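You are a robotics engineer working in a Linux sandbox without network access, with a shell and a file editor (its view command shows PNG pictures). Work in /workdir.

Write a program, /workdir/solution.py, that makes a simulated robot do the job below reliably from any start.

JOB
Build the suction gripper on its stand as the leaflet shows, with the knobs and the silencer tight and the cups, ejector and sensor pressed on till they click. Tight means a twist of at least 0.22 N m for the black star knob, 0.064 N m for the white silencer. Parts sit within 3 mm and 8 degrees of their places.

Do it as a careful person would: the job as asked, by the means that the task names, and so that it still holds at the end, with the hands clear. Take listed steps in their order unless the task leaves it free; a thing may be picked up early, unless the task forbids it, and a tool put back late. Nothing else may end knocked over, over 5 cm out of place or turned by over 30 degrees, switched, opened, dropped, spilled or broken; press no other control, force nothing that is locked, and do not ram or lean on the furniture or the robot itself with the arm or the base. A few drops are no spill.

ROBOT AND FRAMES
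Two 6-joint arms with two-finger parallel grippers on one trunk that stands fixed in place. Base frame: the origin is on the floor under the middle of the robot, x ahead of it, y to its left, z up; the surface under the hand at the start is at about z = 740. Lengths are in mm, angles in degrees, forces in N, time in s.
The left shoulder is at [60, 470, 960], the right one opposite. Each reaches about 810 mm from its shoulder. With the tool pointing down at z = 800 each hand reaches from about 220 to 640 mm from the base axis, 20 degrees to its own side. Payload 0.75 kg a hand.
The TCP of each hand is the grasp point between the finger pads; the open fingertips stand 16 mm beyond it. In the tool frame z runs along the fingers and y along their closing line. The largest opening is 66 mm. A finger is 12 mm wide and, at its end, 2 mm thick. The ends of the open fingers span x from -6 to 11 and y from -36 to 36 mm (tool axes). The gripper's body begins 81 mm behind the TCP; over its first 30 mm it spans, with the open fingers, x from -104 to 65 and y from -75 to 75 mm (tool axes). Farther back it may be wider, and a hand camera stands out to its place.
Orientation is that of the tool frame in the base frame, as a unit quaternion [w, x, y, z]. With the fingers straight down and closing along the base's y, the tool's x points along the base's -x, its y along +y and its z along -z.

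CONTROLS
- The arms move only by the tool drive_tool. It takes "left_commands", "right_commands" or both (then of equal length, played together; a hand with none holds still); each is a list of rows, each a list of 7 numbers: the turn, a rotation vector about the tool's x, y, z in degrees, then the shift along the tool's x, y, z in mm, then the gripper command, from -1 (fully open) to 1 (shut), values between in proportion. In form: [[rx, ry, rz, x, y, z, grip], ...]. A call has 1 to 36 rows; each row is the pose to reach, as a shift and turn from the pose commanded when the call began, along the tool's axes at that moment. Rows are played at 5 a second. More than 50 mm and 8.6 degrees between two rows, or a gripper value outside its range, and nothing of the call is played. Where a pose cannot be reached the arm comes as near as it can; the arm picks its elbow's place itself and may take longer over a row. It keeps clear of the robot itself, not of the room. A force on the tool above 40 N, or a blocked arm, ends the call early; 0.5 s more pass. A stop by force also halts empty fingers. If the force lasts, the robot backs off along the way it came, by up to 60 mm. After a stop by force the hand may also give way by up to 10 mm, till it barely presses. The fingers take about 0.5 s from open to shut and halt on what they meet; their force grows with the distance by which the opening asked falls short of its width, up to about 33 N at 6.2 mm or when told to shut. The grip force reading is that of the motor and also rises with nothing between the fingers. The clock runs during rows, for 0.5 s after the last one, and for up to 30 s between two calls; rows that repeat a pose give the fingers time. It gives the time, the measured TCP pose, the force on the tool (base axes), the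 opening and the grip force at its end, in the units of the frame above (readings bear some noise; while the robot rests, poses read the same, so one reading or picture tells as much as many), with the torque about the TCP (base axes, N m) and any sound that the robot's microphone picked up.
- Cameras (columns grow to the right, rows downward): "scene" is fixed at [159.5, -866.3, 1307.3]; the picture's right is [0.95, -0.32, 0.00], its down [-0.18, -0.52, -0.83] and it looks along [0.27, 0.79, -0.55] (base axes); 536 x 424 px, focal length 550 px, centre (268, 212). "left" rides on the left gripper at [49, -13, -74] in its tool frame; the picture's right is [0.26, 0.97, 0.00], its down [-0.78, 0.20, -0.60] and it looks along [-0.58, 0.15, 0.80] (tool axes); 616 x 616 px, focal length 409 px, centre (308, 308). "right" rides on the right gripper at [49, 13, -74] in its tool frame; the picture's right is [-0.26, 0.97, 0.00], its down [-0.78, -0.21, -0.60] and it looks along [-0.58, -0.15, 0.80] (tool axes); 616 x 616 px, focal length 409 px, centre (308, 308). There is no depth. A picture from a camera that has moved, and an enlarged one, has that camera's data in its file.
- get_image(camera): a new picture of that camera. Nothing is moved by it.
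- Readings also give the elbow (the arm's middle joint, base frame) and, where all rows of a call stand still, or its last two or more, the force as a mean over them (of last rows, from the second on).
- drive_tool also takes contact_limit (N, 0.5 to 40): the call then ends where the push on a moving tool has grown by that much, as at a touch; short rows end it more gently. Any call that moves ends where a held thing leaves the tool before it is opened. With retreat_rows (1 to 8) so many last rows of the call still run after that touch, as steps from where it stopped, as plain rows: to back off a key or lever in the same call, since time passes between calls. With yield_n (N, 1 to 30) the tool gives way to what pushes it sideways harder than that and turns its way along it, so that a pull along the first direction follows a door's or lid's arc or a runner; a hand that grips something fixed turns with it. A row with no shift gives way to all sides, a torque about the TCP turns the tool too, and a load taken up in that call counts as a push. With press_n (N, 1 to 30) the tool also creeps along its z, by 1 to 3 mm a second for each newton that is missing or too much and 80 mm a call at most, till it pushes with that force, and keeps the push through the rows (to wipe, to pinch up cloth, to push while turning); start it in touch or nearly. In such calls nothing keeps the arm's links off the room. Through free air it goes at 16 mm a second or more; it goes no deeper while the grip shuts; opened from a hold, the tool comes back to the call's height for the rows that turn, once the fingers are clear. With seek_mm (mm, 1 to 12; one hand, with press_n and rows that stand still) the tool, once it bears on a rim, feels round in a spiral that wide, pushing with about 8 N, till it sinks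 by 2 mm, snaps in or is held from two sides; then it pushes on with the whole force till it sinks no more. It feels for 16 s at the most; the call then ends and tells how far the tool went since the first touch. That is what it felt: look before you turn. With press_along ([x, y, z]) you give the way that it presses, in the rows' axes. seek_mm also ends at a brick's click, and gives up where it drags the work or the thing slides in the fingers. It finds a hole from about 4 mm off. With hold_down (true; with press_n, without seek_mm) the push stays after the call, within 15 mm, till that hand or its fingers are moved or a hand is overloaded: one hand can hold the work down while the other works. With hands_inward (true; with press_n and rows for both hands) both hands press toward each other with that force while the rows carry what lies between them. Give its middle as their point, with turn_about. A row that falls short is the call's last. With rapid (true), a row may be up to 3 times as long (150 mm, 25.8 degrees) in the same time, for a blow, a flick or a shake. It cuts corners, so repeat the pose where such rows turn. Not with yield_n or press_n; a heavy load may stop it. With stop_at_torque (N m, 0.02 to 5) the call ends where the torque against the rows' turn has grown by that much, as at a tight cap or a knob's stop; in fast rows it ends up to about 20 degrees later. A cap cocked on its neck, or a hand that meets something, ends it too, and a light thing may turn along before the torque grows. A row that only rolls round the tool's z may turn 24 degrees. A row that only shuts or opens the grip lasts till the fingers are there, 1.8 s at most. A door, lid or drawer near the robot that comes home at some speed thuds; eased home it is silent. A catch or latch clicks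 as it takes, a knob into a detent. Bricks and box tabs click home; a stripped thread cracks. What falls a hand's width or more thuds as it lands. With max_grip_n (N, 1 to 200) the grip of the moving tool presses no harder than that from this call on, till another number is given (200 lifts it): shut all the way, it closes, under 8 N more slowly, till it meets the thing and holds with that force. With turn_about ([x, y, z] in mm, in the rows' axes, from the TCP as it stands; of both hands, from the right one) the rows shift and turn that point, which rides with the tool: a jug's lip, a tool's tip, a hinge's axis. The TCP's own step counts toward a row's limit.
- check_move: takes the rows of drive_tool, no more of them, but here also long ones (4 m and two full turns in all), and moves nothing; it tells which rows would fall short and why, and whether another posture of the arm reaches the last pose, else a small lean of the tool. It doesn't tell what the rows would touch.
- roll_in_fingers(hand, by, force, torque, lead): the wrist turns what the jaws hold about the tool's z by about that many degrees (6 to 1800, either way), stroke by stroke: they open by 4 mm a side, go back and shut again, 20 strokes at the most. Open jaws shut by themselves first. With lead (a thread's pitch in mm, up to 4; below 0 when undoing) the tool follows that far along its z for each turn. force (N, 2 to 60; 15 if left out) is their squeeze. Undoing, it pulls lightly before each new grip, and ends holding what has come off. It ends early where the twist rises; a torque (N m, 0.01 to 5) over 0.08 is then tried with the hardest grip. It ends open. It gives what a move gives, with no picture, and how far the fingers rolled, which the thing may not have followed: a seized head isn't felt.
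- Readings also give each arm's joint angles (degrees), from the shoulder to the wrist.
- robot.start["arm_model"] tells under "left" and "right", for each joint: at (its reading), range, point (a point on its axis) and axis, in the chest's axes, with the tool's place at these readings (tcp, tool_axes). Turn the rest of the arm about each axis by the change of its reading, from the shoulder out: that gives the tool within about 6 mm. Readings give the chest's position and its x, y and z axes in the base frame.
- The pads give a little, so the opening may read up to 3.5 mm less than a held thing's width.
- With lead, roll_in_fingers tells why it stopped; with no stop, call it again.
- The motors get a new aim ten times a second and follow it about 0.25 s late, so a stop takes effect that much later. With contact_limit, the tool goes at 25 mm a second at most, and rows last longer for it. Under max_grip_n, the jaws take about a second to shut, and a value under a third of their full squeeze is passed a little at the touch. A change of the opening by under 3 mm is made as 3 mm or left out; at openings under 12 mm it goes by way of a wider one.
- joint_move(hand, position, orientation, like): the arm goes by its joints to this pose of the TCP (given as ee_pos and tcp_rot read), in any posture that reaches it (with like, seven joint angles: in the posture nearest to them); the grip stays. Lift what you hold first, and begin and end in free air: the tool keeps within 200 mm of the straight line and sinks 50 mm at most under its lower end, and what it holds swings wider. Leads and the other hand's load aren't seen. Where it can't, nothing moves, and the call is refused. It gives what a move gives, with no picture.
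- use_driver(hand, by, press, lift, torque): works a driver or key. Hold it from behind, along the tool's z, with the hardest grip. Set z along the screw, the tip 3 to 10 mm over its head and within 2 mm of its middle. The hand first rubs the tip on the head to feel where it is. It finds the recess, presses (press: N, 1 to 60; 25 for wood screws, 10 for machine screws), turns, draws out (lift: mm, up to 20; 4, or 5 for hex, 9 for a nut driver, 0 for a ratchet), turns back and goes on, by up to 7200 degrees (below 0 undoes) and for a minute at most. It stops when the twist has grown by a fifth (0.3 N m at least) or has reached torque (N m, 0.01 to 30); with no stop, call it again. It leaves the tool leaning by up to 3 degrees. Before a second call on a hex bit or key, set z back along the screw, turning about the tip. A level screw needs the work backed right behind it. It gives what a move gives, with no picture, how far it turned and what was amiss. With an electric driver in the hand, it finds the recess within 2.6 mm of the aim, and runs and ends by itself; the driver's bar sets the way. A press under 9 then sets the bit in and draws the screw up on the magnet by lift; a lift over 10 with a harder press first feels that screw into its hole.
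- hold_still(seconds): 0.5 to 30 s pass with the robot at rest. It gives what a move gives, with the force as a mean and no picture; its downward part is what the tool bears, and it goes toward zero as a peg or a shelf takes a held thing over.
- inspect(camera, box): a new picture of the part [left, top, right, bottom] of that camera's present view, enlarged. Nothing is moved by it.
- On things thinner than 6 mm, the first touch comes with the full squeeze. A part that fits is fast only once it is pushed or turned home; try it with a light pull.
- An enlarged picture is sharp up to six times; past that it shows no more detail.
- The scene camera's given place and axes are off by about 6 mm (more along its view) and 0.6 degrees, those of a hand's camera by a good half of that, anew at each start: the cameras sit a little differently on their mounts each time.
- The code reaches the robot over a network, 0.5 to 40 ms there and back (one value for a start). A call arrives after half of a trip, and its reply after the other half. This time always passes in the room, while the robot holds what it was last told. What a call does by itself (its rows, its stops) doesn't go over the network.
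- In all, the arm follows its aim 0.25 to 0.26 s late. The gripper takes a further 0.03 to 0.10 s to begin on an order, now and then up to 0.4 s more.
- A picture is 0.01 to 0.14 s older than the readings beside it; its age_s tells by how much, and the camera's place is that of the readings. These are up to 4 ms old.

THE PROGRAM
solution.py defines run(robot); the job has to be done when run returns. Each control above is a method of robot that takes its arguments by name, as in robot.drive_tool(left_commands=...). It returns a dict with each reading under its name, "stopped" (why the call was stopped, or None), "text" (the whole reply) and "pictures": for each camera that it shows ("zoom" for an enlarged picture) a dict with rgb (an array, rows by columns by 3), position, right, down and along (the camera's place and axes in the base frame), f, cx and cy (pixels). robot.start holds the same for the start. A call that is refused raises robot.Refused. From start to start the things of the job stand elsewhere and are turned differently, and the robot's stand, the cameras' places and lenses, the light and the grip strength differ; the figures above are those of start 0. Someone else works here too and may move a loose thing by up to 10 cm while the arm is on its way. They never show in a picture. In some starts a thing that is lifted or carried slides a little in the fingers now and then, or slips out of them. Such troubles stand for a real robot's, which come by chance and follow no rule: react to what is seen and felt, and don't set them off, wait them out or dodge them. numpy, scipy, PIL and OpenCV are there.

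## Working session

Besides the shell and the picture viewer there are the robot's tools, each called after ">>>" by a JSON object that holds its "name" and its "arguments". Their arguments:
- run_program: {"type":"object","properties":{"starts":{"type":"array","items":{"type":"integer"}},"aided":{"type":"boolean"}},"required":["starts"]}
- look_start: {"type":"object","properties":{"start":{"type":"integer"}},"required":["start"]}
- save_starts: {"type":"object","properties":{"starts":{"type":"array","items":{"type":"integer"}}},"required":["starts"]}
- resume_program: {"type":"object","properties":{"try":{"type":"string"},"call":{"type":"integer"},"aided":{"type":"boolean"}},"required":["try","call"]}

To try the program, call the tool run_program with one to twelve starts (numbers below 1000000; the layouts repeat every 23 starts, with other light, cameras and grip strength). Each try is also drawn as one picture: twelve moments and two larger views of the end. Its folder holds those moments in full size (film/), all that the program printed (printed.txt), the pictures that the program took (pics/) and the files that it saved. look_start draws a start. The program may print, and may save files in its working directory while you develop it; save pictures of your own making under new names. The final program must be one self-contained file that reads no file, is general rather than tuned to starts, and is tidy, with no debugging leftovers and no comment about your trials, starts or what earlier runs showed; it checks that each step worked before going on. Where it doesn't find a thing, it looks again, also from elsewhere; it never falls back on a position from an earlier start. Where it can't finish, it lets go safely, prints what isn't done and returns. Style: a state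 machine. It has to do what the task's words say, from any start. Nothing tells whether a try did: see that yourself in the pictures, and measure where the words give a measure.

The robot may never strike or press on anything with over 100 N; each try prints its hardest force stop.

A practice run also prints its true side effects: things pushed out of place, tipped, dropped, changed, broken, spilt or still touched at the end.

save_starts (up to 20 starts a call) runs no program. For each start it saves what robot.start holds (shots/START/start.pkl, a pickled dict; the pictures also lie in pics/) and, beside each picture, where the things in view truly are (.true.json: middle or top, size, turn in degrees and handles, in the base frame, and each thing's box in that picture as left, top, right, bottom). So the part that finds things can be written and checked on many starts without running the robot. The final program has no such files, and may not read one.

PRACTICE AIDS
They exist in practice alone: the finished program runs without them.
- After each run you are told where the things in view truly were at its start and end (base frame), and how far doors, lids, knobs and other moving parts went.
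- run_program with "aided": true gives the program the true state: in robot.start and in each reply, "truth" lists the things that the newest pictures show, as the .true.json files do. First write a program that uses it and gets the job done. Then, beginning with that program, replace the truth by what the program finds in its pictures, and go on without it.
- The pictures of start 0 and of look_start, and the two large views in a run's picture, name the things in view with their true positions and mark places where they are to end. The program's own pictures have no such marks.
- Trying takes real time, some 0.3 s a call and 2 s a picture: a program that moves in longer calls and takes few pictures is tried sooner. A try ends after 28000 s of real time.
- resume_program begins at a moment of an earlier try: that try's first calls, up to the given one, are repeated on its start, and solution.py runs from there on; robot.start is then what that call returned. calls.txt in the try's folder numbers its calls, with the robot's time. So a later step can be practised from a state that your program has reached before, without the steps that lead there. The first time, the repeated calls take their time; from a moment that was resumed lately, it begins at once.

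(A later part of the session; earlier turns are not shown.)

```bash
cd /workdir; ls; wc -l dev/p[0-9]_*.py; ls runs | tail -20; df -h /workdir | tail -1
```

```text
bt.sh
dev
lg.sh
lst.py
m.png
m2.png
mont.py
pics
runs
seg.sh
shots
sm.py
solution.py
start0
   259 dev/p1_geom.py
   210 dev/p2_vision.py
    66 dev/p3_kin.py
   244 dev/p4_arm.py
   201 dev/p5_world.py
   176 dev/p6_find.py
    52 dev/p7_travel.py
   237 dev/p8_plan.py
   536 dev/p9_job.py
  1981 total
031_start2
031_start4
031_start6
031_start8
032_start0
033_start4
034_start11
034_start12
034_start13
034_start15
034_start9
035_start13
036_start0
036_start1
036_start11
036_start12
036_start13
036_start15
036_start18
036_start9
/dev/vda        252G  3.4G   78G   5% /
```

```bash
cd /workdir; cat dev/p9_job.py
```

```text
# ---------------------------------------------------------------- the job

THREADS = {"knob": (6.1, 0.26), "silencer": (3.0, 0.085)}  # turns, and the rise of torque in N m that shows tightness
SQUEEZE = 25  # a grip that slips before a thread is harmed
BITE = 18  # fingers that slip on a tight part walk off it, so they turn no farther at a time near the thread's end
PUSHES = (7, 13, 19, 27)
TOPS = {"sensor": (44, 0), "ejector": (26, 12), "silencer": (34, 0), "cup": (29, 0)}  # the height where fingertips can press, and their opening
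ASIDES = 8  # the most parts that are put aside
PATIENCE = 9  # setbacks in a row, after which the work is given up


class Setback(Exception):
    """A step has not had the outcome that it should have."""


def require(condition, trouble):
    if not condition:
        raise Setback(trouble)


def next_aim(misses):
    """The sideways offset that is likeliest to find a hole, given the offsets at which a part has met its rim."""
    grid = np.array(list(itertools.product(np.linspace(-2.4, 2.4, 17), repeat=2)))
    belief = np.exp(-norm(grid, axis=1) ** 2 / 2)
    for miss in misses:
        belief *= 1 - 0.9 * np.exp(-norm(grid - miss, axis=1) ** 2)
    return grid[(np.exp(-norm(grid[:, None] - grid, axis=-1) ** 2) @ belief).argmax()]


class Job:
    def __init__(self, robot):
        self.robot, self.world = robot, World()
        self.arms = [Arm(robot, side) for side in ("left", "right")]
        self.active = None  # the arm that is out of its parking place
        self.seat = self.part = self.move = None
        self.origin = self.goal = self.target = None  # the part's pose at its pick and at its goal, and the tool's pose there
        self.misses = []  # offsets at which the part has met the rim of its seat
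        self.to_go = None  # degrees that a thread has left to turn; None when nothing is left to tighten
        self.failed_state, self.failures, self.searches = None, 0, 0
        self.clearing, self.asides = False, 0  # whether the part is only being put aside, and how many have been

    def step(self, state):
        """Runs one state and gives the next one."""
        try:
            return getattr(self, state)()
        except (Setback, self.robot.Refused) as trouble:
            print(f"{self.seat.name if self.seat else 'stand'}, {state}: {trouble}")
            self.failed_state = state
            return "recover"

    # ---- moving

    def park(self, arm):
        place = arm.chain.shoulder + (230, 0, 120)
        arm.follow(route(arm, arm.solve(facing(arm, place)), self.world.obstacles()))
        self.active = None

    def go(self, arm, tool):
        """Takes an arm to a tool pose through free air, once the other arm is out of the way."""
        goal = arm.solve(tool)
        if np.isnan(goal[0]):
            return False
        if self.active not in (None, arm):
            self.park(self.active)
        self.active = arm
        tries = 1 if arm.stretch(tool) < STIFF else 3
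        return any(arm.follow(route(arm, goal, self.world.obstacles())) for _ in range(tries))

    def view_from(self, arm, tools):
        """A picture from the first of the tool poses that is within reach and clear of everything."""
        obstacles, points = self.world.obstacles(), carried_points(arm)
        for tool in tools:
            if arm.stretch(tool) < STIFF and np.isfinite(arm.solve(tool)[0]) and room(obstacles, apply(tool, points), 25.0) >= 25:
                self.go(arm, tool)
                return arm.picture()
        return None

    # ---- getting to know the table

    def locate_stand(self):
        world = self.world
        views = [HandView(arm, self.robot.start["pictures"][arm.side]) for arm in self.arms]
        for arm in sorted(self.arms, key=lambda arm: -abs(arm.tool[1, 3])):
            self.park(arm)
        places = [(arm, np.array([x, y * np.sign(arm.chain.shoulder[1]), TABLE]))
                  for x, y in ((420, 100), (420, 300), (330, 0), (520, 200)) for arm in self.arms]
        while views or places:
            if not views:
                arm, place = places.pop(0)
                views.append(self.view_from(arm, [viewpoint(arm, place, 430, lean) for lean in (0, 10, 20)]))
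            view = views.pop(0)
            fit = view and find_stand(view)
            if fit:
                place = view.camera @ fit.place
                world.stand = pose((*place[:2, 3], TABLE), turn(heading(place[:3, 0]) * EZ))
                return "calibrate"
        return "finish"

    def calibrate(self):
        world = self.world
        for arm in self.arms:
            for distance, lean, roll, sway in ((340, 0, 0, 0), (240, 0, 70, 0), (260, 0, 0, 22), (240, 20, 0, 0),
                                               (260, 0, 0, -22), (240, 0, -70, 0), (280, -22, 0, 0)):
                beam = apply(world.stand, BEAM * EZ)
                view = self.view_from(arm, [viewpoint(arm, beam, distance + 4 * more, lean + more, roll, sway)
                                            for more in range(0, 50, 6)])
                fit = view and find_stand(view)
                if fit:
                    world.sights.append((view, fit))
                    world.calibrate()
            own = [view for view, _ in world.sights if view.arm is arm]
            if len(own) < 3:
                return "finish"
            arm.seen_mount = find_mount(own)
            world.calibrate()
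            world.balance(own)
        views, world.sights = [view for view, _ in world.sights], []
        world.find_leaflet(views[::2])
        for view in views:
            world.observe(view)
        return "survey"

    def survey(self, done=lambda: False):
        """Looks at the table from above until every cell that can be shown has been seen; each search looks from elsewhere."""
        world, other = self.world, self.searches
        for arm in sorted(self.arms, key=lambda arm: arm is not self.active):
            side = np.sign(arm.chain.shoulder[1])
            tools = [facing(arm, arm.chain.shoulder + (*turn(-side * angle * EZ)[:2, 0] * radius, 110 - 25 * other), lean, roll)
                     for angle in range(-5 * other, 61, 12) for radius in (230, 330, 430, 520)
                     for lean in (-22, 0) for roll in (0, 60, -60)]
            tools = np.array([tool for tool in tools if np.isfinite(arm.solve(tool)[0]) and tool[0, 3] < 560])
            view = HandView(arm, self.robot.start["pictures"][arm.side])
            free = np.uint8(~view.hidden(view.bodies(), 22))
            shows = []
            for camera in tools @ arm.mount:
                pixels, sight = view.project(apply(inv(camera), CELLS)), camera[:3, 3] - CELLS
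                near = norm(sight, axis=-1) < np.minimum(620, 1.6 * sight[..., 2])
                shows.append(near & view.inside(pixels, 22) & (view.sample(free, pixels) > 0))
            shows = np.array(shows) & (side * CELLS[..., 1] > -20) & world.wanted()
            tries = np.zeros(world.seen.shape, int)
            while not done():
                gains = (shows & ~world.seen & (tries < 3)).sum((1, 2))
                if gains.max() < 12:
                    break
                best = gains.argmax()
                tries += shows[best]
                shows[best] = False
                view = self.view_from(arm, [tools[best]])
                if view:
                    world.observe(view)
        return "choose"

    # ---- taking a part

    def planner(self, part, without=(), seats=()):
        return Planner(self.world, self.arms, part, self.world.obstacles([part, *without], seats), 0.4 * self.failures)

    def plan(self):
        """The next move of the chosen part."""
        planner = self.planner(self.part)
        return planner.aside() if self.clearing else planner.to_seat(self.seat)

    def in_the_way(self):
        """A loose part that has to be put aside now, so that it or a neighbour can be taken when its turn comes."""
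        world, seats, gone = self.world, [], []
        for step_seats in STEPS:
            seats += [seat for seat in step_seats if seat.name not in world.fitted]
            parts = [part for part in world.loose if any(seat.kind == part.kind for seat in step_seats)]
            for part in parts:
                if self.planner(part, gone, seats).can_pick():
                    continue
                near = sorted(world.loose, key=lambda other: norm(other.middle - part.middle))
                count = next((count for count in range(1, 6) if self.planner(part, near[:count]).can_pick()), 0)
                if count and self.planner(near[count - 1]).aside():
                    return near[count - 1]
            gone += parts
        return None

    def choose(self):
        """Takes the first step of the leaflet that is not done, and pairs its seats with the loose parts."""
        world = self.world
        seats = next(filter(None, ([seat for seat in seats if seat.name not in world.fitted] for seats in STEPS)), None)
        if seats is None:
            return "finish"
        self.seat, self.part = seats[0], self.in_the_way() if self.asides < ASIDES else None
        self.clearing = self.part is not None
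        if self.clearing:
            self.asides += 1
            return "approach"
        seats = [seat for seat in seats if seat.kind == self.seat.kind]
        parts = [part for part in world.loose if part.kind == self.seat.kind]
        if not parts:
            return "search"
        moves = [[planner.to_seat(seat, direct=True) for seat in seats] for planner in map(self.planner, parts)]
        costs = np.array([[min(move.cost, 8) if move else 8 for move in row] for row in moves])
        part, seat = min(zip(*linear_sum_assignment(costs)), key=lambda pair: costs[pair])
        self.seat, self.part = seats[seat], parts[part]
        return "approach"

    def sight_part(self, view, reach):
        """Refines the place of the chosen part by a close picture."""
        part = self.part
        turns = [spin(z=yaw) for yaw in ((0, 20, -20) if part.kind == "knob" and reach > 5 else (0,))]
        fit = track(view, SHAPES[part.kind], inv(view.camera) @ part.place, [0.4, 0.4, 10, 6, 6, 1.5],
                    view.bodies(self.world.furniture()), level_frame(part), reach, turns)
        note("part", view, fit)
        if fit.support < 0.45:
            return False
        say("moved", step_vector(inv(part.place @ level_frame(part)) @ view.camera @ fit.place @ level_frame(part)))
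        place = view.camera @ fit.place
        part.place = place if part.kind in (*PERIODS, "knob") else nearest_twin(part.kind, place, part.place)
        if part not in self.world.loose:
            self.world.loose.append(part)
        return True

    def approach(self):
        """Takes a close look at the part on the way to it."""
        part = self.part
        move = self.plan()
        require(move, "no grasp is within reach")
        arm, pick = move.arm, part.place @ move.pick
        arm.opening = OPEN
        ways = (170, 140, 200) if part.kind == "arm" else (100, 70, 130)
        view = self.view_from(arm, [pick @ shift(z=-way) for way in ways]
                              + [viewpoint(arm, part.middle, 240, lean) for lean in range(0, 50, 8)])
        require(view, "there is no place to look from")
        self.world.observe(view)
        if not self.sight_part(view, 10.0):
            self.world.loose = [each for each in self.world.loose if each is not part]
            raise Setback("the part is not where it was")
        self.move = self.plan()
        require(self.move, "no grasp is within reach")
        return "grasp"

    def grasp(self):
        part, move, arm = self.part, self.move, self.move.arm
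        arm.opening = move.openings[0]
        require(self.go(arm, shift(z=move.grasp.rise) @ part.place @ move.pick), "the way to the part is blocked")
        require(self.sight_part(arm.picture(), 5.0), "the part is not where it was")
        pick = part.place @ move.pick
        require(arm.settle(shift(z=move.grasp.rise - 6) @ pick, -EZ), "the hand does not settle over the part")
        require(arm.descend(pick, nudges=2) < 3.5, "the fingers do not get down to the part")
        arm.set_opening(0, max_grip_n=200)
        say("closed", arm.width, step_vector(inv(pick) @ arm.tool))
        require(move.grasp.least < arm.width < move.grasp.width + 3 + move.grasp.skew / 6, "the fingers have missed the part")
        self.world.loose.remove(part)
        self.origin = pick @ inv(move.put)
        arm.load, arm.unsnapped = Part(part.kind, inv(move.put)), False
        self.misses, self.to_go = [], None
        require(arm.advance(RISE * EZ), "the part does not lift")
        return "align"

    # ---- putting it in its place

    def measure_load(self, view):
        load, arm = view.arm.load, view.arm
        others, pads = view.bodies(self.world.furniture()), inv(load.place) @ shift(*self.move.grasp.pad)
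        fit = track(view, arm.load_solids, inv(arm.mount) @ load.place, [0.7, 1.5, 1.5, 2.5, 0.4, 3], others, pads, 5.0)
        if fit.support < 0.75:
            note("load0", view, fit)
            slides = [shift(*-way * view.tool[2, :3]) @ spin(y=tilt) for way in (0, 8, -8) for tilt in (0, 12, -12)]
            slid = track(view, arm.load_solids, inv(arm.mount) @ load.place, [1, 10, 2, 6, 0.5, 6], others, pads, 6.0, slides)
            fit = slid if slid.support > fit.support + 0.08 else fit
        note("load", view, fit)
        say("in hand", step_vector(arm.mount @ fit.place @ self.move.put))
        if fit.support > 0.5:
            load.place = arm.mount @ fit.place
        require(fit.support > 0.5 or not self.move.seated, "the part does not show in the fingers")

    def measure_seat(self, view):
        """The seat's pose as this picture shows it: first the whole stand is fitted, then what carries the seat."""
        world, seat, load = self.world, self.seat, view.arm.load
        held = [self.part.body if load is None else (view.arm.load_solids, view.tool @ load.place)]
        fitted = [part.body for part in world.fitted.values()]
        fit = track(view, STAND, inv(view.camera) @ world.stand, [0.3, 0.3, 0.3, 2, 2, 1.5], view.bodies(held + fitted),
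                    inv(world.stand) @ world.seat_pose(seat), 6.0)
        note("stand", view, fit)
        require(fit.support > 0.4 or fit.expected < 120, "the stand is not where it was")
        drift = view.camera @ fit.place @ inv(world.stand) if fit.support > 0.4 and fit.count > 25 else np.eye(4)
        say("drift", step_vector(inv(world.seat_pose(seat)) @ drift @ world.seat_pose(seat)))
        base, place = world.fitted[seat.base].body if seat.base else (ON_BEAM, world.stand)
        others = [(solids, drift @ each) for solids, each in [(CRADLE, world.stand), (ON_BEAM, world.stand)] + fitted
                  if solids is not base or each is not place]
        fit = Fit(view, base, inv(view.camera) @ drift @ place, [0.3, 0.3, 0.8, 1, 1, 0.4], view.bodies(held + others),
                  (9, 5, 3, 2), shift(*seat.place[:3, 3]))
        note("base", view, fit)
        say("base", step_vector(inv(drift @ place @ seat.place) @ view.camera @ fit.place @ seat.place))
        return (view.camera @ fit.place if fit.count > 12 else drift @ place) @ seat.place

    def measure(self):
        """Looks at the load and at its goal; gives the load's offset from the goal, in the base frame."""
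        move, arm = self.move, self.move.arm
        require(arm.width > move.grasp.least, "the part has left the fingers")
        view = arm.picture()
        self.measure_load(view)
        held = view.tool @ arm.load.place
        self.goal = nearest_twin(arm.load.kind, self.measure_seat(view) if move.seated else move.goal, held)
        self.target = self.goal @ inv(arm.load.place)
        say("OFFSET", (held - self.goal)[:3, 3], turn_vector(held @ inv(self.goal)))
        return (held - self.goal)[:3, 3]

    def align(self):
        move, arm = self.move, self.move.arm
        entry = self.seat.entry if move.seated else 0.0
        require(self.go(arm, shift(z=entry + HOVER) @ move.goal @ move.put), "the way is blocked")
        self.measure()
        if not move.seated:
            return "set_down"
        aim = next_aim(self.misses)
        for attempt in range(4):
            require(arm.settle(shift(*aim, entry + 6) @ self.target, -EZ, 0.8), "the hand does not settle over the seat")
            if norm(self.measure()[:2] - aim) < 0.9 + 0.25 * attempt:
                break
        return "insert"

    def set_down(self):
        arm = self.move.arm
        require(arm.settle(shift(z=HOVER - 4) @ self.target, -EZ, 3.0), "the hand does not settle over the table")
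        arm.descend(shift(z=-1.5) @ self.target, 3.0, 1)
        say("down miss", (arm.tool - self.target)[:3, 3])
        return "release"

    def insert(self):
        """Lowers the part; where it comes down on a rim, it is lifted to be aimed a little to the side."""
        seat, arm = self.seat, self.move.arm
        arm.descend(shift(z=seat.entry - 6) @ self.target, 3.0, 0)
        offset = self.measure()
        if offset[2] > seat.entry - 2.5:
            arm.advance(-4 * EZ, 2.0)
            if self.measure()[2] > seat.entry - 2.5:
                self.misses.append(offset[:2])
                require(len(self.misses) % 6, "the part does not go on")
                arm.advance(EZ * HOVER)
                return "align"
        if seat.kind in SCREWED:
            self.to_go = int(360 * THREADS[seat.kind][0])
            return "screw"
        short = arm.descend(self.target, nudges=1)
        say("insert miss", (arm.tool - self.target)[:3, 3])
        if seat.kind in PRESSED:
            arm.unsnapped = True
            return "press"
        require(short < 9, "the part does not go down")
        return "release"

    def press(self):
        self.move.arm.push_home(PUSHES[:-1])
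        return "thumb" if self.move.arm.unsnapped else "release"

    def thumb(self):
        """Presses with the fingertips on the top of a part that would rather slide in the fingers."""
        arm, (top, opening) = self.move.arm, TOPS[self.seat.kind]
        touch = shift(*apply(self.goal, top * EZ) - apply(self.target, TIP)) @ self.target
        if arm.load:
            arm.set_opening(self.move.openings[1])
            arm.load = None
        arm.advance(EZ * (touch[2, 3] + 18 - arm.tool[2, 3]))
        arm.set_opening(opening)
        require(arm.settle(shift(z=14) @ touch, -EZ), "the hand does not settle over the part")
        arm.descend(shift(z=2) @ touch, 3.0)
        arm.push_home(PUSHES)
        require(not arm.unsnapped, "the part does not click")
        arm.advance(EZ * 12)
        return "release"

    def strokes(self, hold):
        """Joint paths, a degree apart, of the clockwise turns round the seat's axis that begin with a tool pose in the seat."""
        path = self.move.arm.solve(np.array([self.goal @ spin(z=-angle) @ hold for angle in range(720)]))
        return np.split(path, np.flatnonzero(~(abs(np.diff(path, axis=0)).max(1) < 8)) + 1)

    def regrip(self, path, stride):
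        """Lets go, centres the hand on a stroke's path and takes hold again at its beginning."""
        arm, start = self.move.arm, self.move.arm.forward(path[0])
        arm.set_opening(self.move.grasp.width + 14)
        back = path[max(1, abs(path - arm.joints).sum(1).argmin())::-1]
        arm.sense = np.zeros(6)
        require(arm.play(arm.between(arm.command, back[0] + arm.lag(back[0]), 6.0)) and arm.trace(back, stride), "the hand is blocked")
        say("regrip miss", (arm.tool - start)[:3, 3])
        for _ in range(3):
            if norm((arm.tool - start)[:3, 3] * (1, 1, 0.6)) > 1.6:
                arm.nudge(path[0])
                say("settled miss", (arm.tool - start)[:3, 3])
        require(norm((arm.tool - start)[:3, 3]) < 4.5, "the hand does not settle round the part")
        arm.relax()
        arm.set_opening(0, max_grip_n=SQUEEZE if self.to_go > -120 else 200)
        say("gripped", (inv(arm.tool) @ self.goal)[:3, 3])
        require(arm.width > self.move.grasp.least, "the fingers have missed the part")

    def screw(self):
        """Runs the part down in long strokes, and near the thread's end in short bites, until two in a row meet the twist."""
        move, arm = self.move, self.move.arm
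        rise = THREADS[self.seat.kind][1]
        stride = int(np.clip(100 / max(abs(move.grasp.lean), 1), 5, 20))
        full = max(self.strokes(shift(z=1) @ move.put), key=len)
        middle = inv(self.goal) @ arm.forward(full[len(full) // 2])
        last = self.strokes(middle @ shift(x=move.grasp.pad[0] - 2.5))[0][:BITE + 1]  # with the part in the middle of the pads
        path, readings, tight = [], [], 0
        if arm.load:
            level = (inv(self.goal) @ arm.tool @ arm.load.place)[2, 3]
            path = self.strokes(shift(z=level - 2) @ inv(arm.load.place))[0]
        while tight < 2:
            require(self.to_go > -700, "the thread does not come to an end")
            near_end = tight or self.to_go < 2 * BITE
            if near_end or len(path) <= BITE:
                path = last if near_end and len(last) > BITE else full
                self.regrip(path, stride)
            count = BITE if near_end else min(max(self.to_go - 126, BITE), len(path) - 1)
            if count <= BITE:
                arm.trace(path[:count + 1], 6)
                readings.append(arm.twist)
                tight = tight + 1 if arm.twist > min(np.median(readings), 0.15) + rise else 0
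            elif not arm.trace(path[:count + 1], stride, stop_at_torque=0.3):
                count = max(BITE, int(abs(path - arm.joints).sum(1).argmin()))
                path = []
            path, self.to_go = path[count:], self.to_go - count
            say("bite", self.to_go, arm.twist, (inv(arm.tool) @ self.goal)[:3, 3], (arm.command - arm.joints)[5])
            require(arm.width > move.grasp.least, "the fingers have slipped off the part")
        self.to_go = None
        return "thumb" if arm.unsnapped else "release"

    def retake(self):
        """Takes hold again of a part that is on its thread but not tight."""
        arm, hold = self.move.arm, self.goal @ shift(z=1) @ self.move.put
        arm.opening = self.move.grasp.width + 14
        require(self.go(arm, shift(z=RISE) @ hold) and arm.settle(shift(z=RISE - 6) @ hold, -EZ), "the way is blocked")
        require(arm.descend(hold) < 3.5, "the fingers do not get down to the part")
        return "screw"

    def release(self):
        move, arm, part = self.move, self.move.arm, self.part
        arm.relax()
        arm.set_opening(move.openings[1])
        part.place = nearest_twin(part.kind, self.world.seat_pose(self.seat) if move.seated else move.goal, self.goal)
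        arm.load = None
        arm.advance(EZ * max(self.target[2, 3] + move.grasp.rise - arm.tool[2, 3], 5))
        return "verify" if move.seated else "check_spot"

    def check_spot(self):
        self.part.doubt = 1000
        require(self.sight_part(self.move.arm.picture(), 8.0), "the part is not where it was put")
        if not self.clearing:
            return "approach"
        self.failures = 0
        return "choose"

    def verify(self):
        """Makes sure that the part sits on its seat, from other sides too if the first picture leaves a doubt."""
        part, world, arm = self.part, self.world, self.move.arm
        turns = [spin(z=yaw) for yaw in ((0, 20, -20) if part.kind == "knob" else (0,))]
        for roll in (None, 0, 70, -70):
            view = arm.picture() if roll is None else self.view_from(
                arm, [viewpoint(arm, part.middle, 200, lean, roll) for lean in range(10, 60, 6)])
            if view is None:
                continue
            seat = nearest_twin(part.kind, self.measure_seat(view), part.place)
            fit = track(view, SHAPES[part.kind], inv(view.camera) @ seat, [1, 1, 15 if part.kind == "knob" else 2, 1, 1, 2],
                        view.bodies(world.furniture()), reach=3.0, variants=turns)
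            note("seated", view, fit)
            offset = inv(seat) @ view.camera @ fit.place
            say("VERIFY", step_vector(offset))
            if fit.support > 0.55 and self.to_go is not None:
                return "retake"
            if fit.support > 0.55 and norm(offset[:3, 3]) < 3.5:
                part.place = part.place @ offset
                world.fitted[self.seat.name] = part
                self.failures = self.searches = 0
                return "choose"
        raise Setback("the part is not on its seat")

    # ---- when something has gone wrong

    def recover(self):
        """Gets the hand clear after a setback and decides where to take the work up again."""
        arm, move = self.active, self.move
        self.failures += 1
        if self.failures > PATIENCE + 3:
            return "report"
        if self.failed_state == "thumb" and self.failures < 4:
            return "thumb"
        if self.failed_state in ("screw", "retake") and self.failures < PATIENCE:
            return "release"
        at_seat = self.failed_state in ("insert", "press", "screw")
        if arm and arm.load and (self.failed_state == "screw" or arm.width < move.grasp.least):
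            if at_seat:
                return "release"
            self.part.place, arm.load = arm.tool @ arm.load.place, None
        if arm:
            if not arm.load:
                arm.set_opening(max(arm.opening, arm.width + 12))
            arm.advance(EZ * (self.seat.entry + 10 if at_seat else 30))
        if arm and arm.load:
            if self.failures % 3 == 0 or self.failures >= PATIENCE:
                move.goal, move.seated, move.openings = self.origin, False, move.openings[:1] * 2
            return "align"
        if self.failures >= PATIENCE or self.seat is None:
            return "finish"
        return "approach" if self.part in self.world.loose else "look_round"

    def look_round(self):
        """Looks from above at the table round the place where the part was last known to be."""
        place = np.r_[self.part.middle[:2], TABLE]
        arm = min(self.arms, key=lambda arm: norm(arm.chain.shoulder - place) - 100 * (arm is self.active))
        arm.opening = OPEN
        for roll in (50, -50):
            view = self.view_from(arm, [viewpoint(arm, place, 300 + 3 * lean, lean, roll) for lean in range(0, 60, 6)])
            if view:
                self.world.observe(view)
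        return "choose"

    def search(self):
        self.searches += 1
        if self.searches > 3:
            print(f"No part was found for the {self.seat.name}.")
            return "finish"
        self.world.seen[:] = False
        return self.survey(lambda: any(part.kind == self.seat.kind for part in self.world.loose))

    def finish(self):
        """Takes the hands clear."""
        for arm in self.arms:
            arm.opening = OPEN if arm.load is None else arm.opening
            self.park(arm)
        return "report"

    def report(self):
        undone = [seat.name for seats in STEPS for seat in seats if seat.name not in self.world.fitted]
        print("Not done: " + ", ".join(undone) + "." if undone else "The suction gripper is built.")
        return "done"


def run(robot):
    job, state = Job(robot), "locate_stand"
    while state != "done":
        state = job.step(state)
```

```bash
cd /workdir; cat dev/p4_arm.py; cat dev/h.py; cat sm.py seg.sh
```

```text
# ---------------------------------------------------------------- moving an arm

OPEN = 66.0  # widest opening of the fingers
REACH = 596.0  # farthest that the wrist is sent from the shoulder
STIFF = 584.0  # beyond this, the joints' friction can read as a force that stops a move
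MARGINS = np.array([3, 0.6, 3, 3, 3, 3])  # kept from the ends of each joint's range
SLACK = np.array([0.3, 0.5, 0.55, 0.2, 0.25, 0.25])  # how far friction lets each joint trail its command
STIFFNESS = np.array([43, 265, 227, 10, 37, 10])  # of each joint, in N m per radian
BENCH, FOOT = (96.0, -140.0), (82.0, -48.0)  # how far these parts of the robot extend from a shoulder, and their tops
HAND_BALLS = np.array([(3, 30, 0, 38), (3, -30, 0, 38), (0, 40, -50, 48), (0, -40, -50, 48), (0, 52, -92, 52), (0, -52, -92, 52),
                       (43, 0, -92, 57), (-92, 0, -132, 58), (0, 0, -140, 62), (0, 0, -200, 62)])  # middles and radii


class Arm:
    """One arm with its fingers and its camera. Poses are true ones; joint angles are those that the motors read."""

    def __init__(self, robot, side):
        self.robot, self.side = robot, side
        self.chain = Chain(robot.start["arm_model"][side], np.round(robot.start["chest position"]))
        self.offsets = np.zeros(6)  # true joint angles minus read ones
        self.unsnapped = False  # whether a push fit under this hand has yet to click
        self.take(robot.start)
        self.given_mount = inv(self.chain.forward(self.joints)) @ View(robot.start["pictures"][side]).read
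        self.mount = self.seen_mount = self.given_mount  # the camera in the tool frame
        self.gains = np.ones(3)
        self.command = self.joints
        self.sense = np.zeros(6)  # the way that each joint moved last
        self.opening = OPEN
        self.load = None  # the part in the fingers, placed in the tool frame

    def take(self, reply):
        self.reply = reply
        for sound in re.findall("pop|click|snap", str(reply.get("heard"))):
            self.unsnapped = sound == "pop"
        w, x, y, z = reply[self.side + "_tcp_rot"]
        self.position = reply[self.side + "_ee_pos"]
        self.joints = self.chain.inverse(pose(self.position, Rotation.from_quat([x, y, z, w]).as_matrix()))
        read = np.array(reply[self.side + "_joint angles"])[JOINTS]
        if not abs(self.joints - read).max() < 1:
            self.joints = read
        self.width = reply[self.side + "_grip_width"]
        return reply

    def forward(self, joints):
        return self.chain.forward(joints + self.offsets)

    @property
    def tool(self):
        return self.forward(self.joints)

    @property
    def load_solids(self):
        return squashed(self.load.kind, self.width, self.load.place[1, :3])

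    def stretch(self, tools):
        """Distance from the shoulder to the wrist."""
        return norm(tools[..., :3, 3] + tools[..., :3, :3] @ self.chain.wrist - self.chain.shoulder, axis=-1)

    def clear_of_robot(self, joints):
        """Whether the hand keeps clear of the bench that carries the arms and of its own arm's foot."""
        tools = self.chain.forward(joints)
        x, y, z = np.moveaxis(tools[..., :3, :3] @ HAND_BALLS[:, :3].T + tools[..., :3, 3:] - self.chain.shoulder[:, None], -2, 0)
        gaps = [np.hypot(np.maximum(out - extent, 0), np.maximum(z - top, 0))
                for out, (extent, top) in ((x, BENCH), (np.hypot(x, y), FOOT))]
        return np.all(np.minimum(*gaps) > HAND_BALLS[:, 3], axis=-1)

    def solve(self, tools):
        """Joint angles for tool poses; NaN where the arm would come too near to one of its limits."""
        joints = self.chain.inverse(tools) - self.offsets
        free = np.all((joints > self.chain.limits[:, 0] + MARGINS) & (joints < self.chain.limits[:, 1] - MARGINS), axis=-1)
        free &= (joints[..., 4] > 8) & (joints[..., 2] < 162) & (abs(joints[..., 3]) < 110)
        free &= (abs(joints[..., 5]) < 100) | (joints[..., 4] < 100)
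        free &= (self.stretch(tools) < REACH) & self.clear_of_robot(joints)
        return np.where(free[..., None], joints, np.nan)

    def lag(self, joints):
        """How far the command has to lead each joint, against friction and the arm's weight."""
        leverage = max(0.0, norm((self.chain.links(joints)[1] - self.chain.shoulder)[:2]) - 300) / 275
        return self.sense * SLACK + leverage * np.array([0, 0.35 * self.sense[1] - 0.75, 0, 0, 0, 0])

    def recover_command(self, share=1.0):
        """Infers the command that the robot holds from where its joints have come to rest."""
        self.command = self.command + share * (self.joints + self.lag(self.joints) - self.command)

    def play(self, commands, **options):
        """Sends joint commands, one for each row, in as few calls as the rows allow."""
        commands = list(commands)
        while commands:
            origin, rows = inv(self.chain.forward(self.command)), []
            while commands and len(rows) < 36 and (not rows or norm(rows[-1][:3]) < 158):
                last = commands.pop(0)
                rows.append([*map(float, step_vector(origin @ self.chain.forward(last))), 1 - 2 * self.opening / OPEN])
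            self.take(self.robot.drive_tool(**{self.side + "_commands": rows}, **options))
            self.command = last
            if self.reply["stopped"]:
                self.command, self.sense = self.joints, np.zeros(6)
                return False
        return True

    def between(self, start, end, speed):
        """Joint commands from start to end that begin and finish gently; speed is in mm a row."""
        tools = self.chain.forward(np.linspace(start, end, 9))
        steps = np.array([step_vector(inv(a) @ b) for a, b in zip(tools, tools[1:])])
        length = 8 * max(norm(steps[:, 3:], axis=1).max() / speed, norm(steps[:, :3], axis=1).max() / 6.5)
        shares = np.linspace(0, 1, int(1.5 * length) + 2)[1:, None]
        return list(start + (end - start) * shares ** 2 * (3 - 2 * shares))

    def follow(self, waypoints):
        """Moves through joint waypoints and comes to rest; the last of several legs goes slowly."""
        commands, last, command = [], self.joints, self.command
        for joints in waypoints:
            moving, final = abs(joints - last) > 0.3, joints is waypoints[-1]
            self.sense = np.where(moving, np.sign(joints - last), self.sense)
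            speed = 22.0 if final and self.forward(joints)[2, 3] < TABLE + 150 else 45.0
            commands += self.between(command, joints + self.lag(joints), speed)
            commands += commands[-1:] * (5 if final else 2)
            last, command = joints, commands[-1]
        arrived = self.play(commands)
        if arrived:
            self.recover_command(moving)
        return arrived

    def settle(self, target, direction, tolerance=0.9):
        """Comes to rest on the target, with every joint arriving the way it will go on along the direction."""
        goal, before = (self.chain.inverse(shift(*-back * direction) @ target) - self.offsets for back in (0, 3))
        motion = 6 * (goal - before)
        sense = np.where(motion < -0.1, -1.0, 1.0)
        wind = sense * np.maximum(abs(motion), 0.7)
        for attempt in range(6):
            self.sense = -sense
            commands = self.between(self.command, goal - wind + self.lag(goal), 30.0)
            self.sense = sense
            commands += commands[-1:] + [goal - wind * share + self.lag(goal) for share in (0.6, 0.3, 0.1, 0, 0, 0)]
            arrived = self.play(commands)
            miss = self.tool[:3, 3] - target[:3, 3]
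            if not arrived and self.stretch(target) < STIFF:
                return False
            self.recover_command(arrived * (0.6 if attempt else 0.9))
            if arrived and norm(np.cross(miss, direction)) < tolerance * (1 + 0.1 * attempt) and abs(miss @ direction) < 3.5:
                return True
        return norm(miss) < 4

    def advance(self, way, speed=6.0, **options):
        """Shifts the tool in a straight line; joints that turn back take up their slack, idle ones are relaxed."""
        shares = np.linspace(0, 1, int(norm(way) / speed) + 2)
        path = self.chain.inverse(np.array([shift(*way * share) @ self.tool for share in shares]))
        path = path[np.isfinite(path[:, 0])]
        motion, command = path[-1] - path[0], self.command - self.lag(self.joints)
        self.sense = np.where(abs(motion) > 0.012 * norm(way), np.sign(motion), np.clip(self.sense, -0.3, 0.3))
        commands = list(command + self.lag(self.joints) + path[1:] - path[0]) or [self.command]
        return self.play(commands + commands[-1:] * 2, **options)

    def descend(self, target, speed=5.0, nudges=1):
        """Goes straight down to the height of a tool pose; gives how far above it the tool has stayed."""
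        for attempt in range(1 + nudges):
            short = self.tool[2, 3] - target[2, 3]
            if short < 0.7 or not self.advance(-EZ * (min(short, 3.0) if attempt else short), speed):
                break
        return self.tool[2, 3] - target[2, 3]

    def nudge(self, goal):
        """Brings the joints that have stayed short of nearby angles there, without a wind-up."""
        self.sense = np.clip((goal - self.joints) / 0.25, -1, 1)
        if self.play(np.linspace(self.command, goal + self.lag(goal), 3)[[1, 2, 2, 2]]):
            self.recover_command(0.6 * (abs(self.sense) == 1))

    def relax(self):
        """Takes back whatever the command asks beyond carrying the arm's weight."""
        self.sense = np.zeros(6)
        self.play(np.linspace(self.command, self.joints + self.lag(self.joints), 4)[1:])

    def push_home(self, forces):
        """Bears straight down harder and harder until it clicks; each joint is sent as far beyond its place as its softness asks."""
        levers = self.forward(self.joints + np.eye(6))[:, 2, 3] - self.tool[2, 3]
        start, beyond = self.command, -levers * np.degrees(1) ** 2 / 1000 / STIFFNESS
        last = 0
        for force in forces:
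            if not self.unsnapped or not self.play(start + np.outer([*np.linspace(last, force, 6)[1:], force, force, force], beyond)):
                break
            last = force
        self.relax()

    def trace(self, path, stride, **options):
        """Follows a path of joint angles, with a row for every so many of its points."""
        commands, path = [], path[np.int32(np.linspace(0, len(path) - 1, (len(path) - 2) // stride + 2))]
        for last, joints in zip([path[0], *path], path):
            self.sense = np.clip((joints - last) / 0.2, -1, 1)
            commands.append(joints + self.lag(joints))
        return self.play(commands[1:] + commands[-1:], rapid=True, **options)

    @property
    def twist(self):
        """The torque on the tool against a clockwise roll, in N m."""
        return -self.tool[:3, 2] @ self.reply[self.side + "_moment"]

    def set_opening(self, opening, **options):
        self.opening = float(np.clip(opening, 0, OPEN))
        self.play([self.command] * 2, **options)

    def picture(self):
        return HandView(self, self.robot.get_image(camera=self.side)["pictures"][self.side])


class HandView(View):
    """A picture of a hand's camera, with the state of the arm that took it."""

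    def __init__(self, arm, picture):
        super().__init__(picture, arm.gains)
        self.arm, self.width = arm, arm.width
        self.joints = arm.chain.inverse(pose(arm.position, (self.read @ inv(arm.given_mount))[:3, :3]))
        if not abs(self.joints - arm.joints).max() < 3:
            self.joints = arm.joints
        self.fingers = finger_tips(self.width + 2) + finger_roots(self.width)

    @property
    def tool(self):
        return self.arm.forward(self.joints)

    @property
    def camera(self):
        return self.tool @ self.arm.mount

    def bodies(self, things=()):
        """The fingers and the given (solids, pose) things of the base frame, in the camera's frame."""
        to_camera = inv(self.camera)
        return [(self.fingers, inv(self.arm.mount))] + [(solids, to_camera @ place) for solids, place in things]

    def hidden(self, bodies, margin):
        """Mask of the pixels that lie on the bodies or within a margin of them."""
        grid = np.stack(np.meshgrid(*(np.arange(1.5, side, 4) for side in self.size)), axis=-1)
        mask = np.uint8(self.cast(bodies, grid.reshape(-1, 2)) >= 0).reshape(grid.shape[:2])
        mask = cv2.resize(mask, tuple(self.size), interpolation=cv2.INTER_NEAREST)
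        return cv2.dilate(mask, cv2.getStructuringElement(cv2.MORPH_ELLIPSE, (2 * margin + 1,) * 2)) > 0

    def pixels(self, points):
        return self.project(apply(inv(self.camera), points))

    def on_level(self, pixels, height):
        """Where the rays through the pixels meet a level plane."""
        camera = self.camera
        rays = self.rays(pixels) @ camera[:3, :3].T
        return camera[:3, 3] + rays * (height - camera[2, 3]) / np.minimum(rays[..., 2:], -1e-3)


# ================= dev harness
import resource,builtins,pickle,time,io,os,sys,traceback
np.set_printoptions(precision=1,suppress=True,linewidth=170)
_L=[None];_N=[0];_NOTES=[];_LAST={}
def say(*a):
    s=' '.join(f'{x:.2f}' if isinstance(x,float) else str(x) for x in a)
    if _L[0]: _L[0].write('      '+s+'\n');_L[0].flush()
    else: print('      '+s)
def print(*a):
    builtins.print(*a)
    if _L[0]: say('PRINT',*a)
def note(tag,view,fit):
    say(tag,'sup',fit.support,'n',fit.count,'err',fit.error,'sd',fit.spread.round(2).tolist())
    if hasattr(fit,'marks'):
        _NOTES.append((_N[0],tag,view.project(apply(fit.place,fit.marks[0])).astype('f4'),fit.marks[3]))
class _P(pickle.Pickler):
    def persistent_id(s,o):
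        if isinstance(o,type) and globals().get(o.__name__) is o: return o.__name__
        if isinstance(o,_R): return '@robot'
class _U(pickle.Unpickler):
    def persistent_load(s,i): return s.robot if i=='@robot' else globals()[i]
class _R:
    def __init__(s,robot): s.r=robot;s.start=robot.start;s.Refused=robot.Refused;s.rec=[];s.job=None
    def __getattr__(s,k):
        f=getattr(s.r,k)
        def call(**kw):
            r=f(**kw);_N[0]+=1;_LAST['r']=r
            if r.get('truth'): _LAST['truth']=r['truth']
            s.rec.append((_N[0],k,{a:({c:{x:y for x,y in p.items() if x!='rgb'} for c,p in b.items()} if a=='pictures' else b) for a,b in r.items()}))
            side=kw.get('hand') or kw.get('camera') or ('left' if 'left_commands' in kw else 'right')
            o={a:(len(b) if a.endswith('commands') else b) for a,b in kw.items() if a not in('hand','camera','press_along','rapid','stop_at_torque')}
            ex=[l for l in r['text'].split('\n') if l.strip() and not l.startswith(('left_','right_','clock','chest','left joints allow','right joints allow','stops so far','stopped in'))] if k!='get_image' else []
            if _L[0] and 'clock' not in r: _L[0].write(f'  {_N[0]} pic {side[0]}\n')
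            elif _L[0]:
                _L[0].write(f"  {_N[0]} {r['clock']:.0f}s {k[:5]} {side[0]} {' '.join(f'{a[:7]}={b}' for a,b in o.items())} p{r[side+'_ee_pos']} F{r.get(side+'_mean force',r[side+'_wrist_force'])} M{r[side+'_moment']} w{r[side+'_grip_width']} g{r[side+'_finger_force']} {r['stopped'] or ''} {' | '.join(ex)}\n");_L[0].flush()
            return r
        return call
def _save(job,state):
    sights,job.world.sights=job.world.sights,[];reps=[a.reply for a in job.arms]
    for a in job.arms: a.reply={k:v for k,v in a.reply.items() if k!='pictures'}
    with open(f'ck_{_N[0]}_{state}.pkl','wb') as f: _P(f).dump((job,state,_N[0]))
    job.world.sights=sights
def _load(path,robot):
    u=_U(open(path,'rb'));u.robot=robot;job,state,_N[0]=u.load();return job,state
def run(robot):
    R=_R(robot);_L[0]=open('log.txt','w')
    SETUP(robot)
    if RESUME and robot.start['clock']>0:
        job,state=_load(RESUME,R)
        for a in job.arms: a.unsnapped=getattr(a,'unsnapped',False)
        for k,v in dict(searches=0,failed_state=None,misses=[],to_go=None).items(): setattr(job,k,getattr(job,k,v))
        R.start=pickle.load(open(os.path.dirname(RESUME)+'/start.pkl','rb'))
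    else: job,state=Job(R),'locate_stand'
    pickle.dump(R.start,open('start.pkl','wb'))
    try:
        while state not in('done','stop','give_up') and not STOP(job,state):
            _L[0].write(f"{state} {job.seat.name if job.seat else ''} @{_N[0]}\n")
            if state not in('locate_stand','calibrate','survey'): _save(job,state)
            if state=='grasp': m=job.move;say('move',m.arm.side,'lean',m.grasp.lean,'w',m.grasp.width,m.openings,'pad',m.grasp.pad,'cost',float(m.cost),'seated',m.seated,'at',job.part.middle)
            state=job.step(state)
        _save(job,state)
    except Exception: print(traceback.format_exc()[-900:])
    finally: pickle.dump((R.rec,_NOTES),open('rec.pkl','wb'))
    print(state,_N[0],len(job.world.fitted),'cpu',round(time.process_time()),'MB',resource.getrusage(0).ru_maxrss//1024)
"""sm.py RUN.. : one line per move"""
import sys,glob,re
for run in sys.argv[1:]:
  for d in sorted(glob.glob(f'/workdir/runs/{run}*')):
    print('==',d.split('/')[-1]);line='';st=''
    def nums(s): return [float(x) for x in re.findall(r'-?\d+\.?\d*(?:e-?\d+)?',s)]
    def f(v): return ','.join(f'{x:.1f}' for x in v)
    for l in open(d+'/log.txt'):
        t=l.strip()
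        if not l.startswith(' '):
            st=t.split()[0]
            if st=='approach':
                if line: print(line)
                line=re.sub(r'approach |star |cross ','',t).replace('left ','L').replace('right ','R').replace(' @','@')
            elif st=='set_down': line+=' DOWN'
            elif st in('recover','look_round','search','finish','thumb'): line+=' '+st.upper()
        elif t.startswith('move '): w=t.split();line+=f' {w[1][0]}{w[3]}'
        elif re.match(r'(part|load0?|stand|base|seated) sup',t):
            v=nums(t.split('sup')[1])
            if v[0]<0.7: line+=f' {t.split()[0]}{int(v[0]*100)}/{int(v[1])}'
        elif t.startswith('moved'):
            v=nums(t)
            if max(map(abs,v[3:]))>3: line+=' mv'+f(v[3:])
        elif t.startswith('closed'): v=nums(t);line+=f' w{v[0]:.0f}'+(' pm'+f(v[4:]) if max(map(abs,v[4:]))>2 else '')
        elif t.startswith('in hand'): ih=nums(t)
        elif t.startswith('OFFSET'):
            v=nums(t)
            if st=='insert': line+=' IN'+f(v[:3])+' h'+f([ih[1],ih[3],ih[5]])
            elif st=='align': line+='.'
        elif t.startswith('VERIFY'): v=nums(t);line+=' V'+f(v[3:])
        elif t.startswith('PRINT'): line+=' !'+t.split(': ')[-1][:34]
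        elif t.startswith('bite'): v=nums(t);line+=f' b{v[0]:.0f}:{v[1]:.2f}' if v[1]>0.22 else ''
        elif re.match(r'\d+ \d+s',t):
            if 'seek_mm' in t: line+=' SEEK'
            if 'heard' in t: line+=' <'+t.split('heard: ')[1].split()[0]+' '+t.split(' F[')[1].split(']')[0].split(', ')[2]+'>'
            if 'stopped' in t: line+=' STOP('+t.split()[0]+':'+t.split('): ')[-1][:38]+')'
    print(line)
#!/bin/bash
# seg.sh RUN first last
f=$(ls -d /workdir/runs/$1* | head -1)/log.txt
awk -v a=$2 -v b=$3 '/^  [0-9]+ /{n=$1} n>=a && n<=b' $f | grep -v ' pic ' | sed 's/ sd \[.*//; s/  */ /g; s/ drive//; s/ \(left_co\|right_c\)=/ /; s/; the commanded.*//; s/, /,/g; s/ [0-9]*s / /' | cut -c1-${4:-190}
```

```bash
cd /workdir; for s in 11 12 18; do echo == $s; python3 sm.py 036_start$s | sed 's/ b-\?[0-9]*:[0-9.]*//g' | cut -c1-330; done
```

```text
== 11
== 036_start11
Larm@50 r4 w15. DOWN
Larm@74 l0 w25... IN1.2,-0.9,21.6 h-0.1,-0.9,-0.8 IN1.3,-0.9,21.6 h-0.1,-0.9,-0.9.. IN0.8,-1.0,21.7 h-0.1,-0.8,-0.9 IN0.4,-1.5,21.5 h0.5,-0.2,-0.9 load00/0 load0/0 !the part does not show in the fing RECOVER load00/0 load0/0 !the part does not show in the fing RECOVER load00/0 load0/0 !the part does not show in the fing RECOVER 
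Larm@125 l0 w25.. IN2.3,0.2,22.1 h-0.2,-0.5,-0.9 IN2.8,-0.4,22.1 h-1.6,-0.2,-1.3.. IN1.0,-0.8,22.0 h-1.7,-0.3,-1.3 IN1.9,-1.8,22.0 h-3.1,-0.2,-1.4. load00/0 load0/0 !the part does not show in the fing RECOVER load00/0 load0/0. DOWN
Larm@173 l4 w25.. IN0.9,-1.2,21.8 h0.1,-0.3,0.4 IN1.7,-1.8,21.9 h-0.3,-0.3,0.3.. IN1.5,-1.1,21.7 h-0.4,-0.2,0.3 IN1.9,-1.6,21.6 h-2.6,-0.1,0.0. !the hand does not settle over the  RECOVER load00/0 load0/0. DOWN mv-2.7,4.7,1.3
Larm@222 l8 w25.. IN1.1,-0.9,21.4 h-0.0,-1.8,0.5 IN1.9,-1.5,21.4 h-2.4,-1.5,0.0.. IN0.4,-1.4,21.4 h-2.5,-1.5,0.1 IN1.4,-2.2,21.3 h-3.9,-1.2,-0.2. !the hand does not settle over the  RECOVER load00/0 load0/0. DOWN !the hand does not settle over the  RECOVER load00/0 load0/0. DOWN !the hand does not settle over the  RECOVER !left 
== 12
== 036_start12
Rarm@42 r0 w25.. IN0.9,1.0,20.5 h0.1,-0.8,0.1 IN1.0,1.0,20.5 h0.1,-0.8,0.1.. IN-0.8,1.7,20.6 h0.0,-1.0,0.2 IN-0.3,2.1,20.5 h0.0,-0.8,0.2. load00/0 load0/0 !the part does not show in the fing RECOVER load00/0 load0/0 !the part does not show in the fing RECOVER load00/0 load0/0 !the part does not show in the fing RECOVER load00/0 
Rarm@99 r4 w25.. IN0.2,0.6,21.0 h0.1,-0.4,-0.7 IN0.5,0.8,21.0 h0.1,-0.4,-0.7.. IN0.4,0.4,20.5 h0.1,-0.4,-0.7 IN1.0,0.9,20.5 h0.0,-0.4,-0.7. !the hand does not settle over the  RECOVER load00/0 load0/0. DOWN !the hand does not settle over the  RECOVER load00/0 load0/0. DOWN !the hand does not settle over the  RECOVER load00/0 loa
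== 18
== 036_start18
Larm@42 l0 w26.. IN0.9,0.5,17.5 h0.1,-0.6,-0.6 V0.4,0.7,-1.2
Rarm@63 r0 w26 pm-1.7,2.4,-0.6.. IN0.1,0.2,20.1 h0.1,1.5,-0.2 IN0.7,0.7,20.1 h0.1,1.4,-0.2.. IN0.3,-0.2,20.1 h0.1,1.4,-0.2 IN0.7,0.2,20.0 h0.1,1.3,-0.1. load00/0 load0/0 !the part does not show in the fing RECOVER load00/0 load0/0 !the part does not show in the fing RECOVER load00/0 load0/0 !the part does not show in the fing RE
Rarm@126 r-4 w26... IN1.1,0.7,20.1 h0.1,-1.1,-0.3 IN1.0,0.8,20.2 h0.2,-1.0,-0.3.. IN-0.2,0.8,20.2 h0.2,-1.0,-0.3 IN0.4,1.6,19.7 h-0.4,-0.4,0.4 load00/0 load0/0 !the part does not show in the fing RECOVER load00/0 load0/0. DOWN mv-3.8,-5.1,1.2
Rarm@177 r4 w26.. IN1.3,0.7,20.2 h0.2,-2.1,0.5 IN1.5,0.9,19.8 h0.2,-2.1,0.5.. IN0.0,0.7,19.9 h0.2,-2.0,0.5 IN0.4,1.1,19.8 h0.2,-2.1,0.5. load00/0 load0/0 !the part does not show in the fing RECOVER load00/0 load0/0. DOWN !the hand does not settle over the  RECOVER load00/0 load0/0. DOWN !the hand does not settle over the  RECOVE
```

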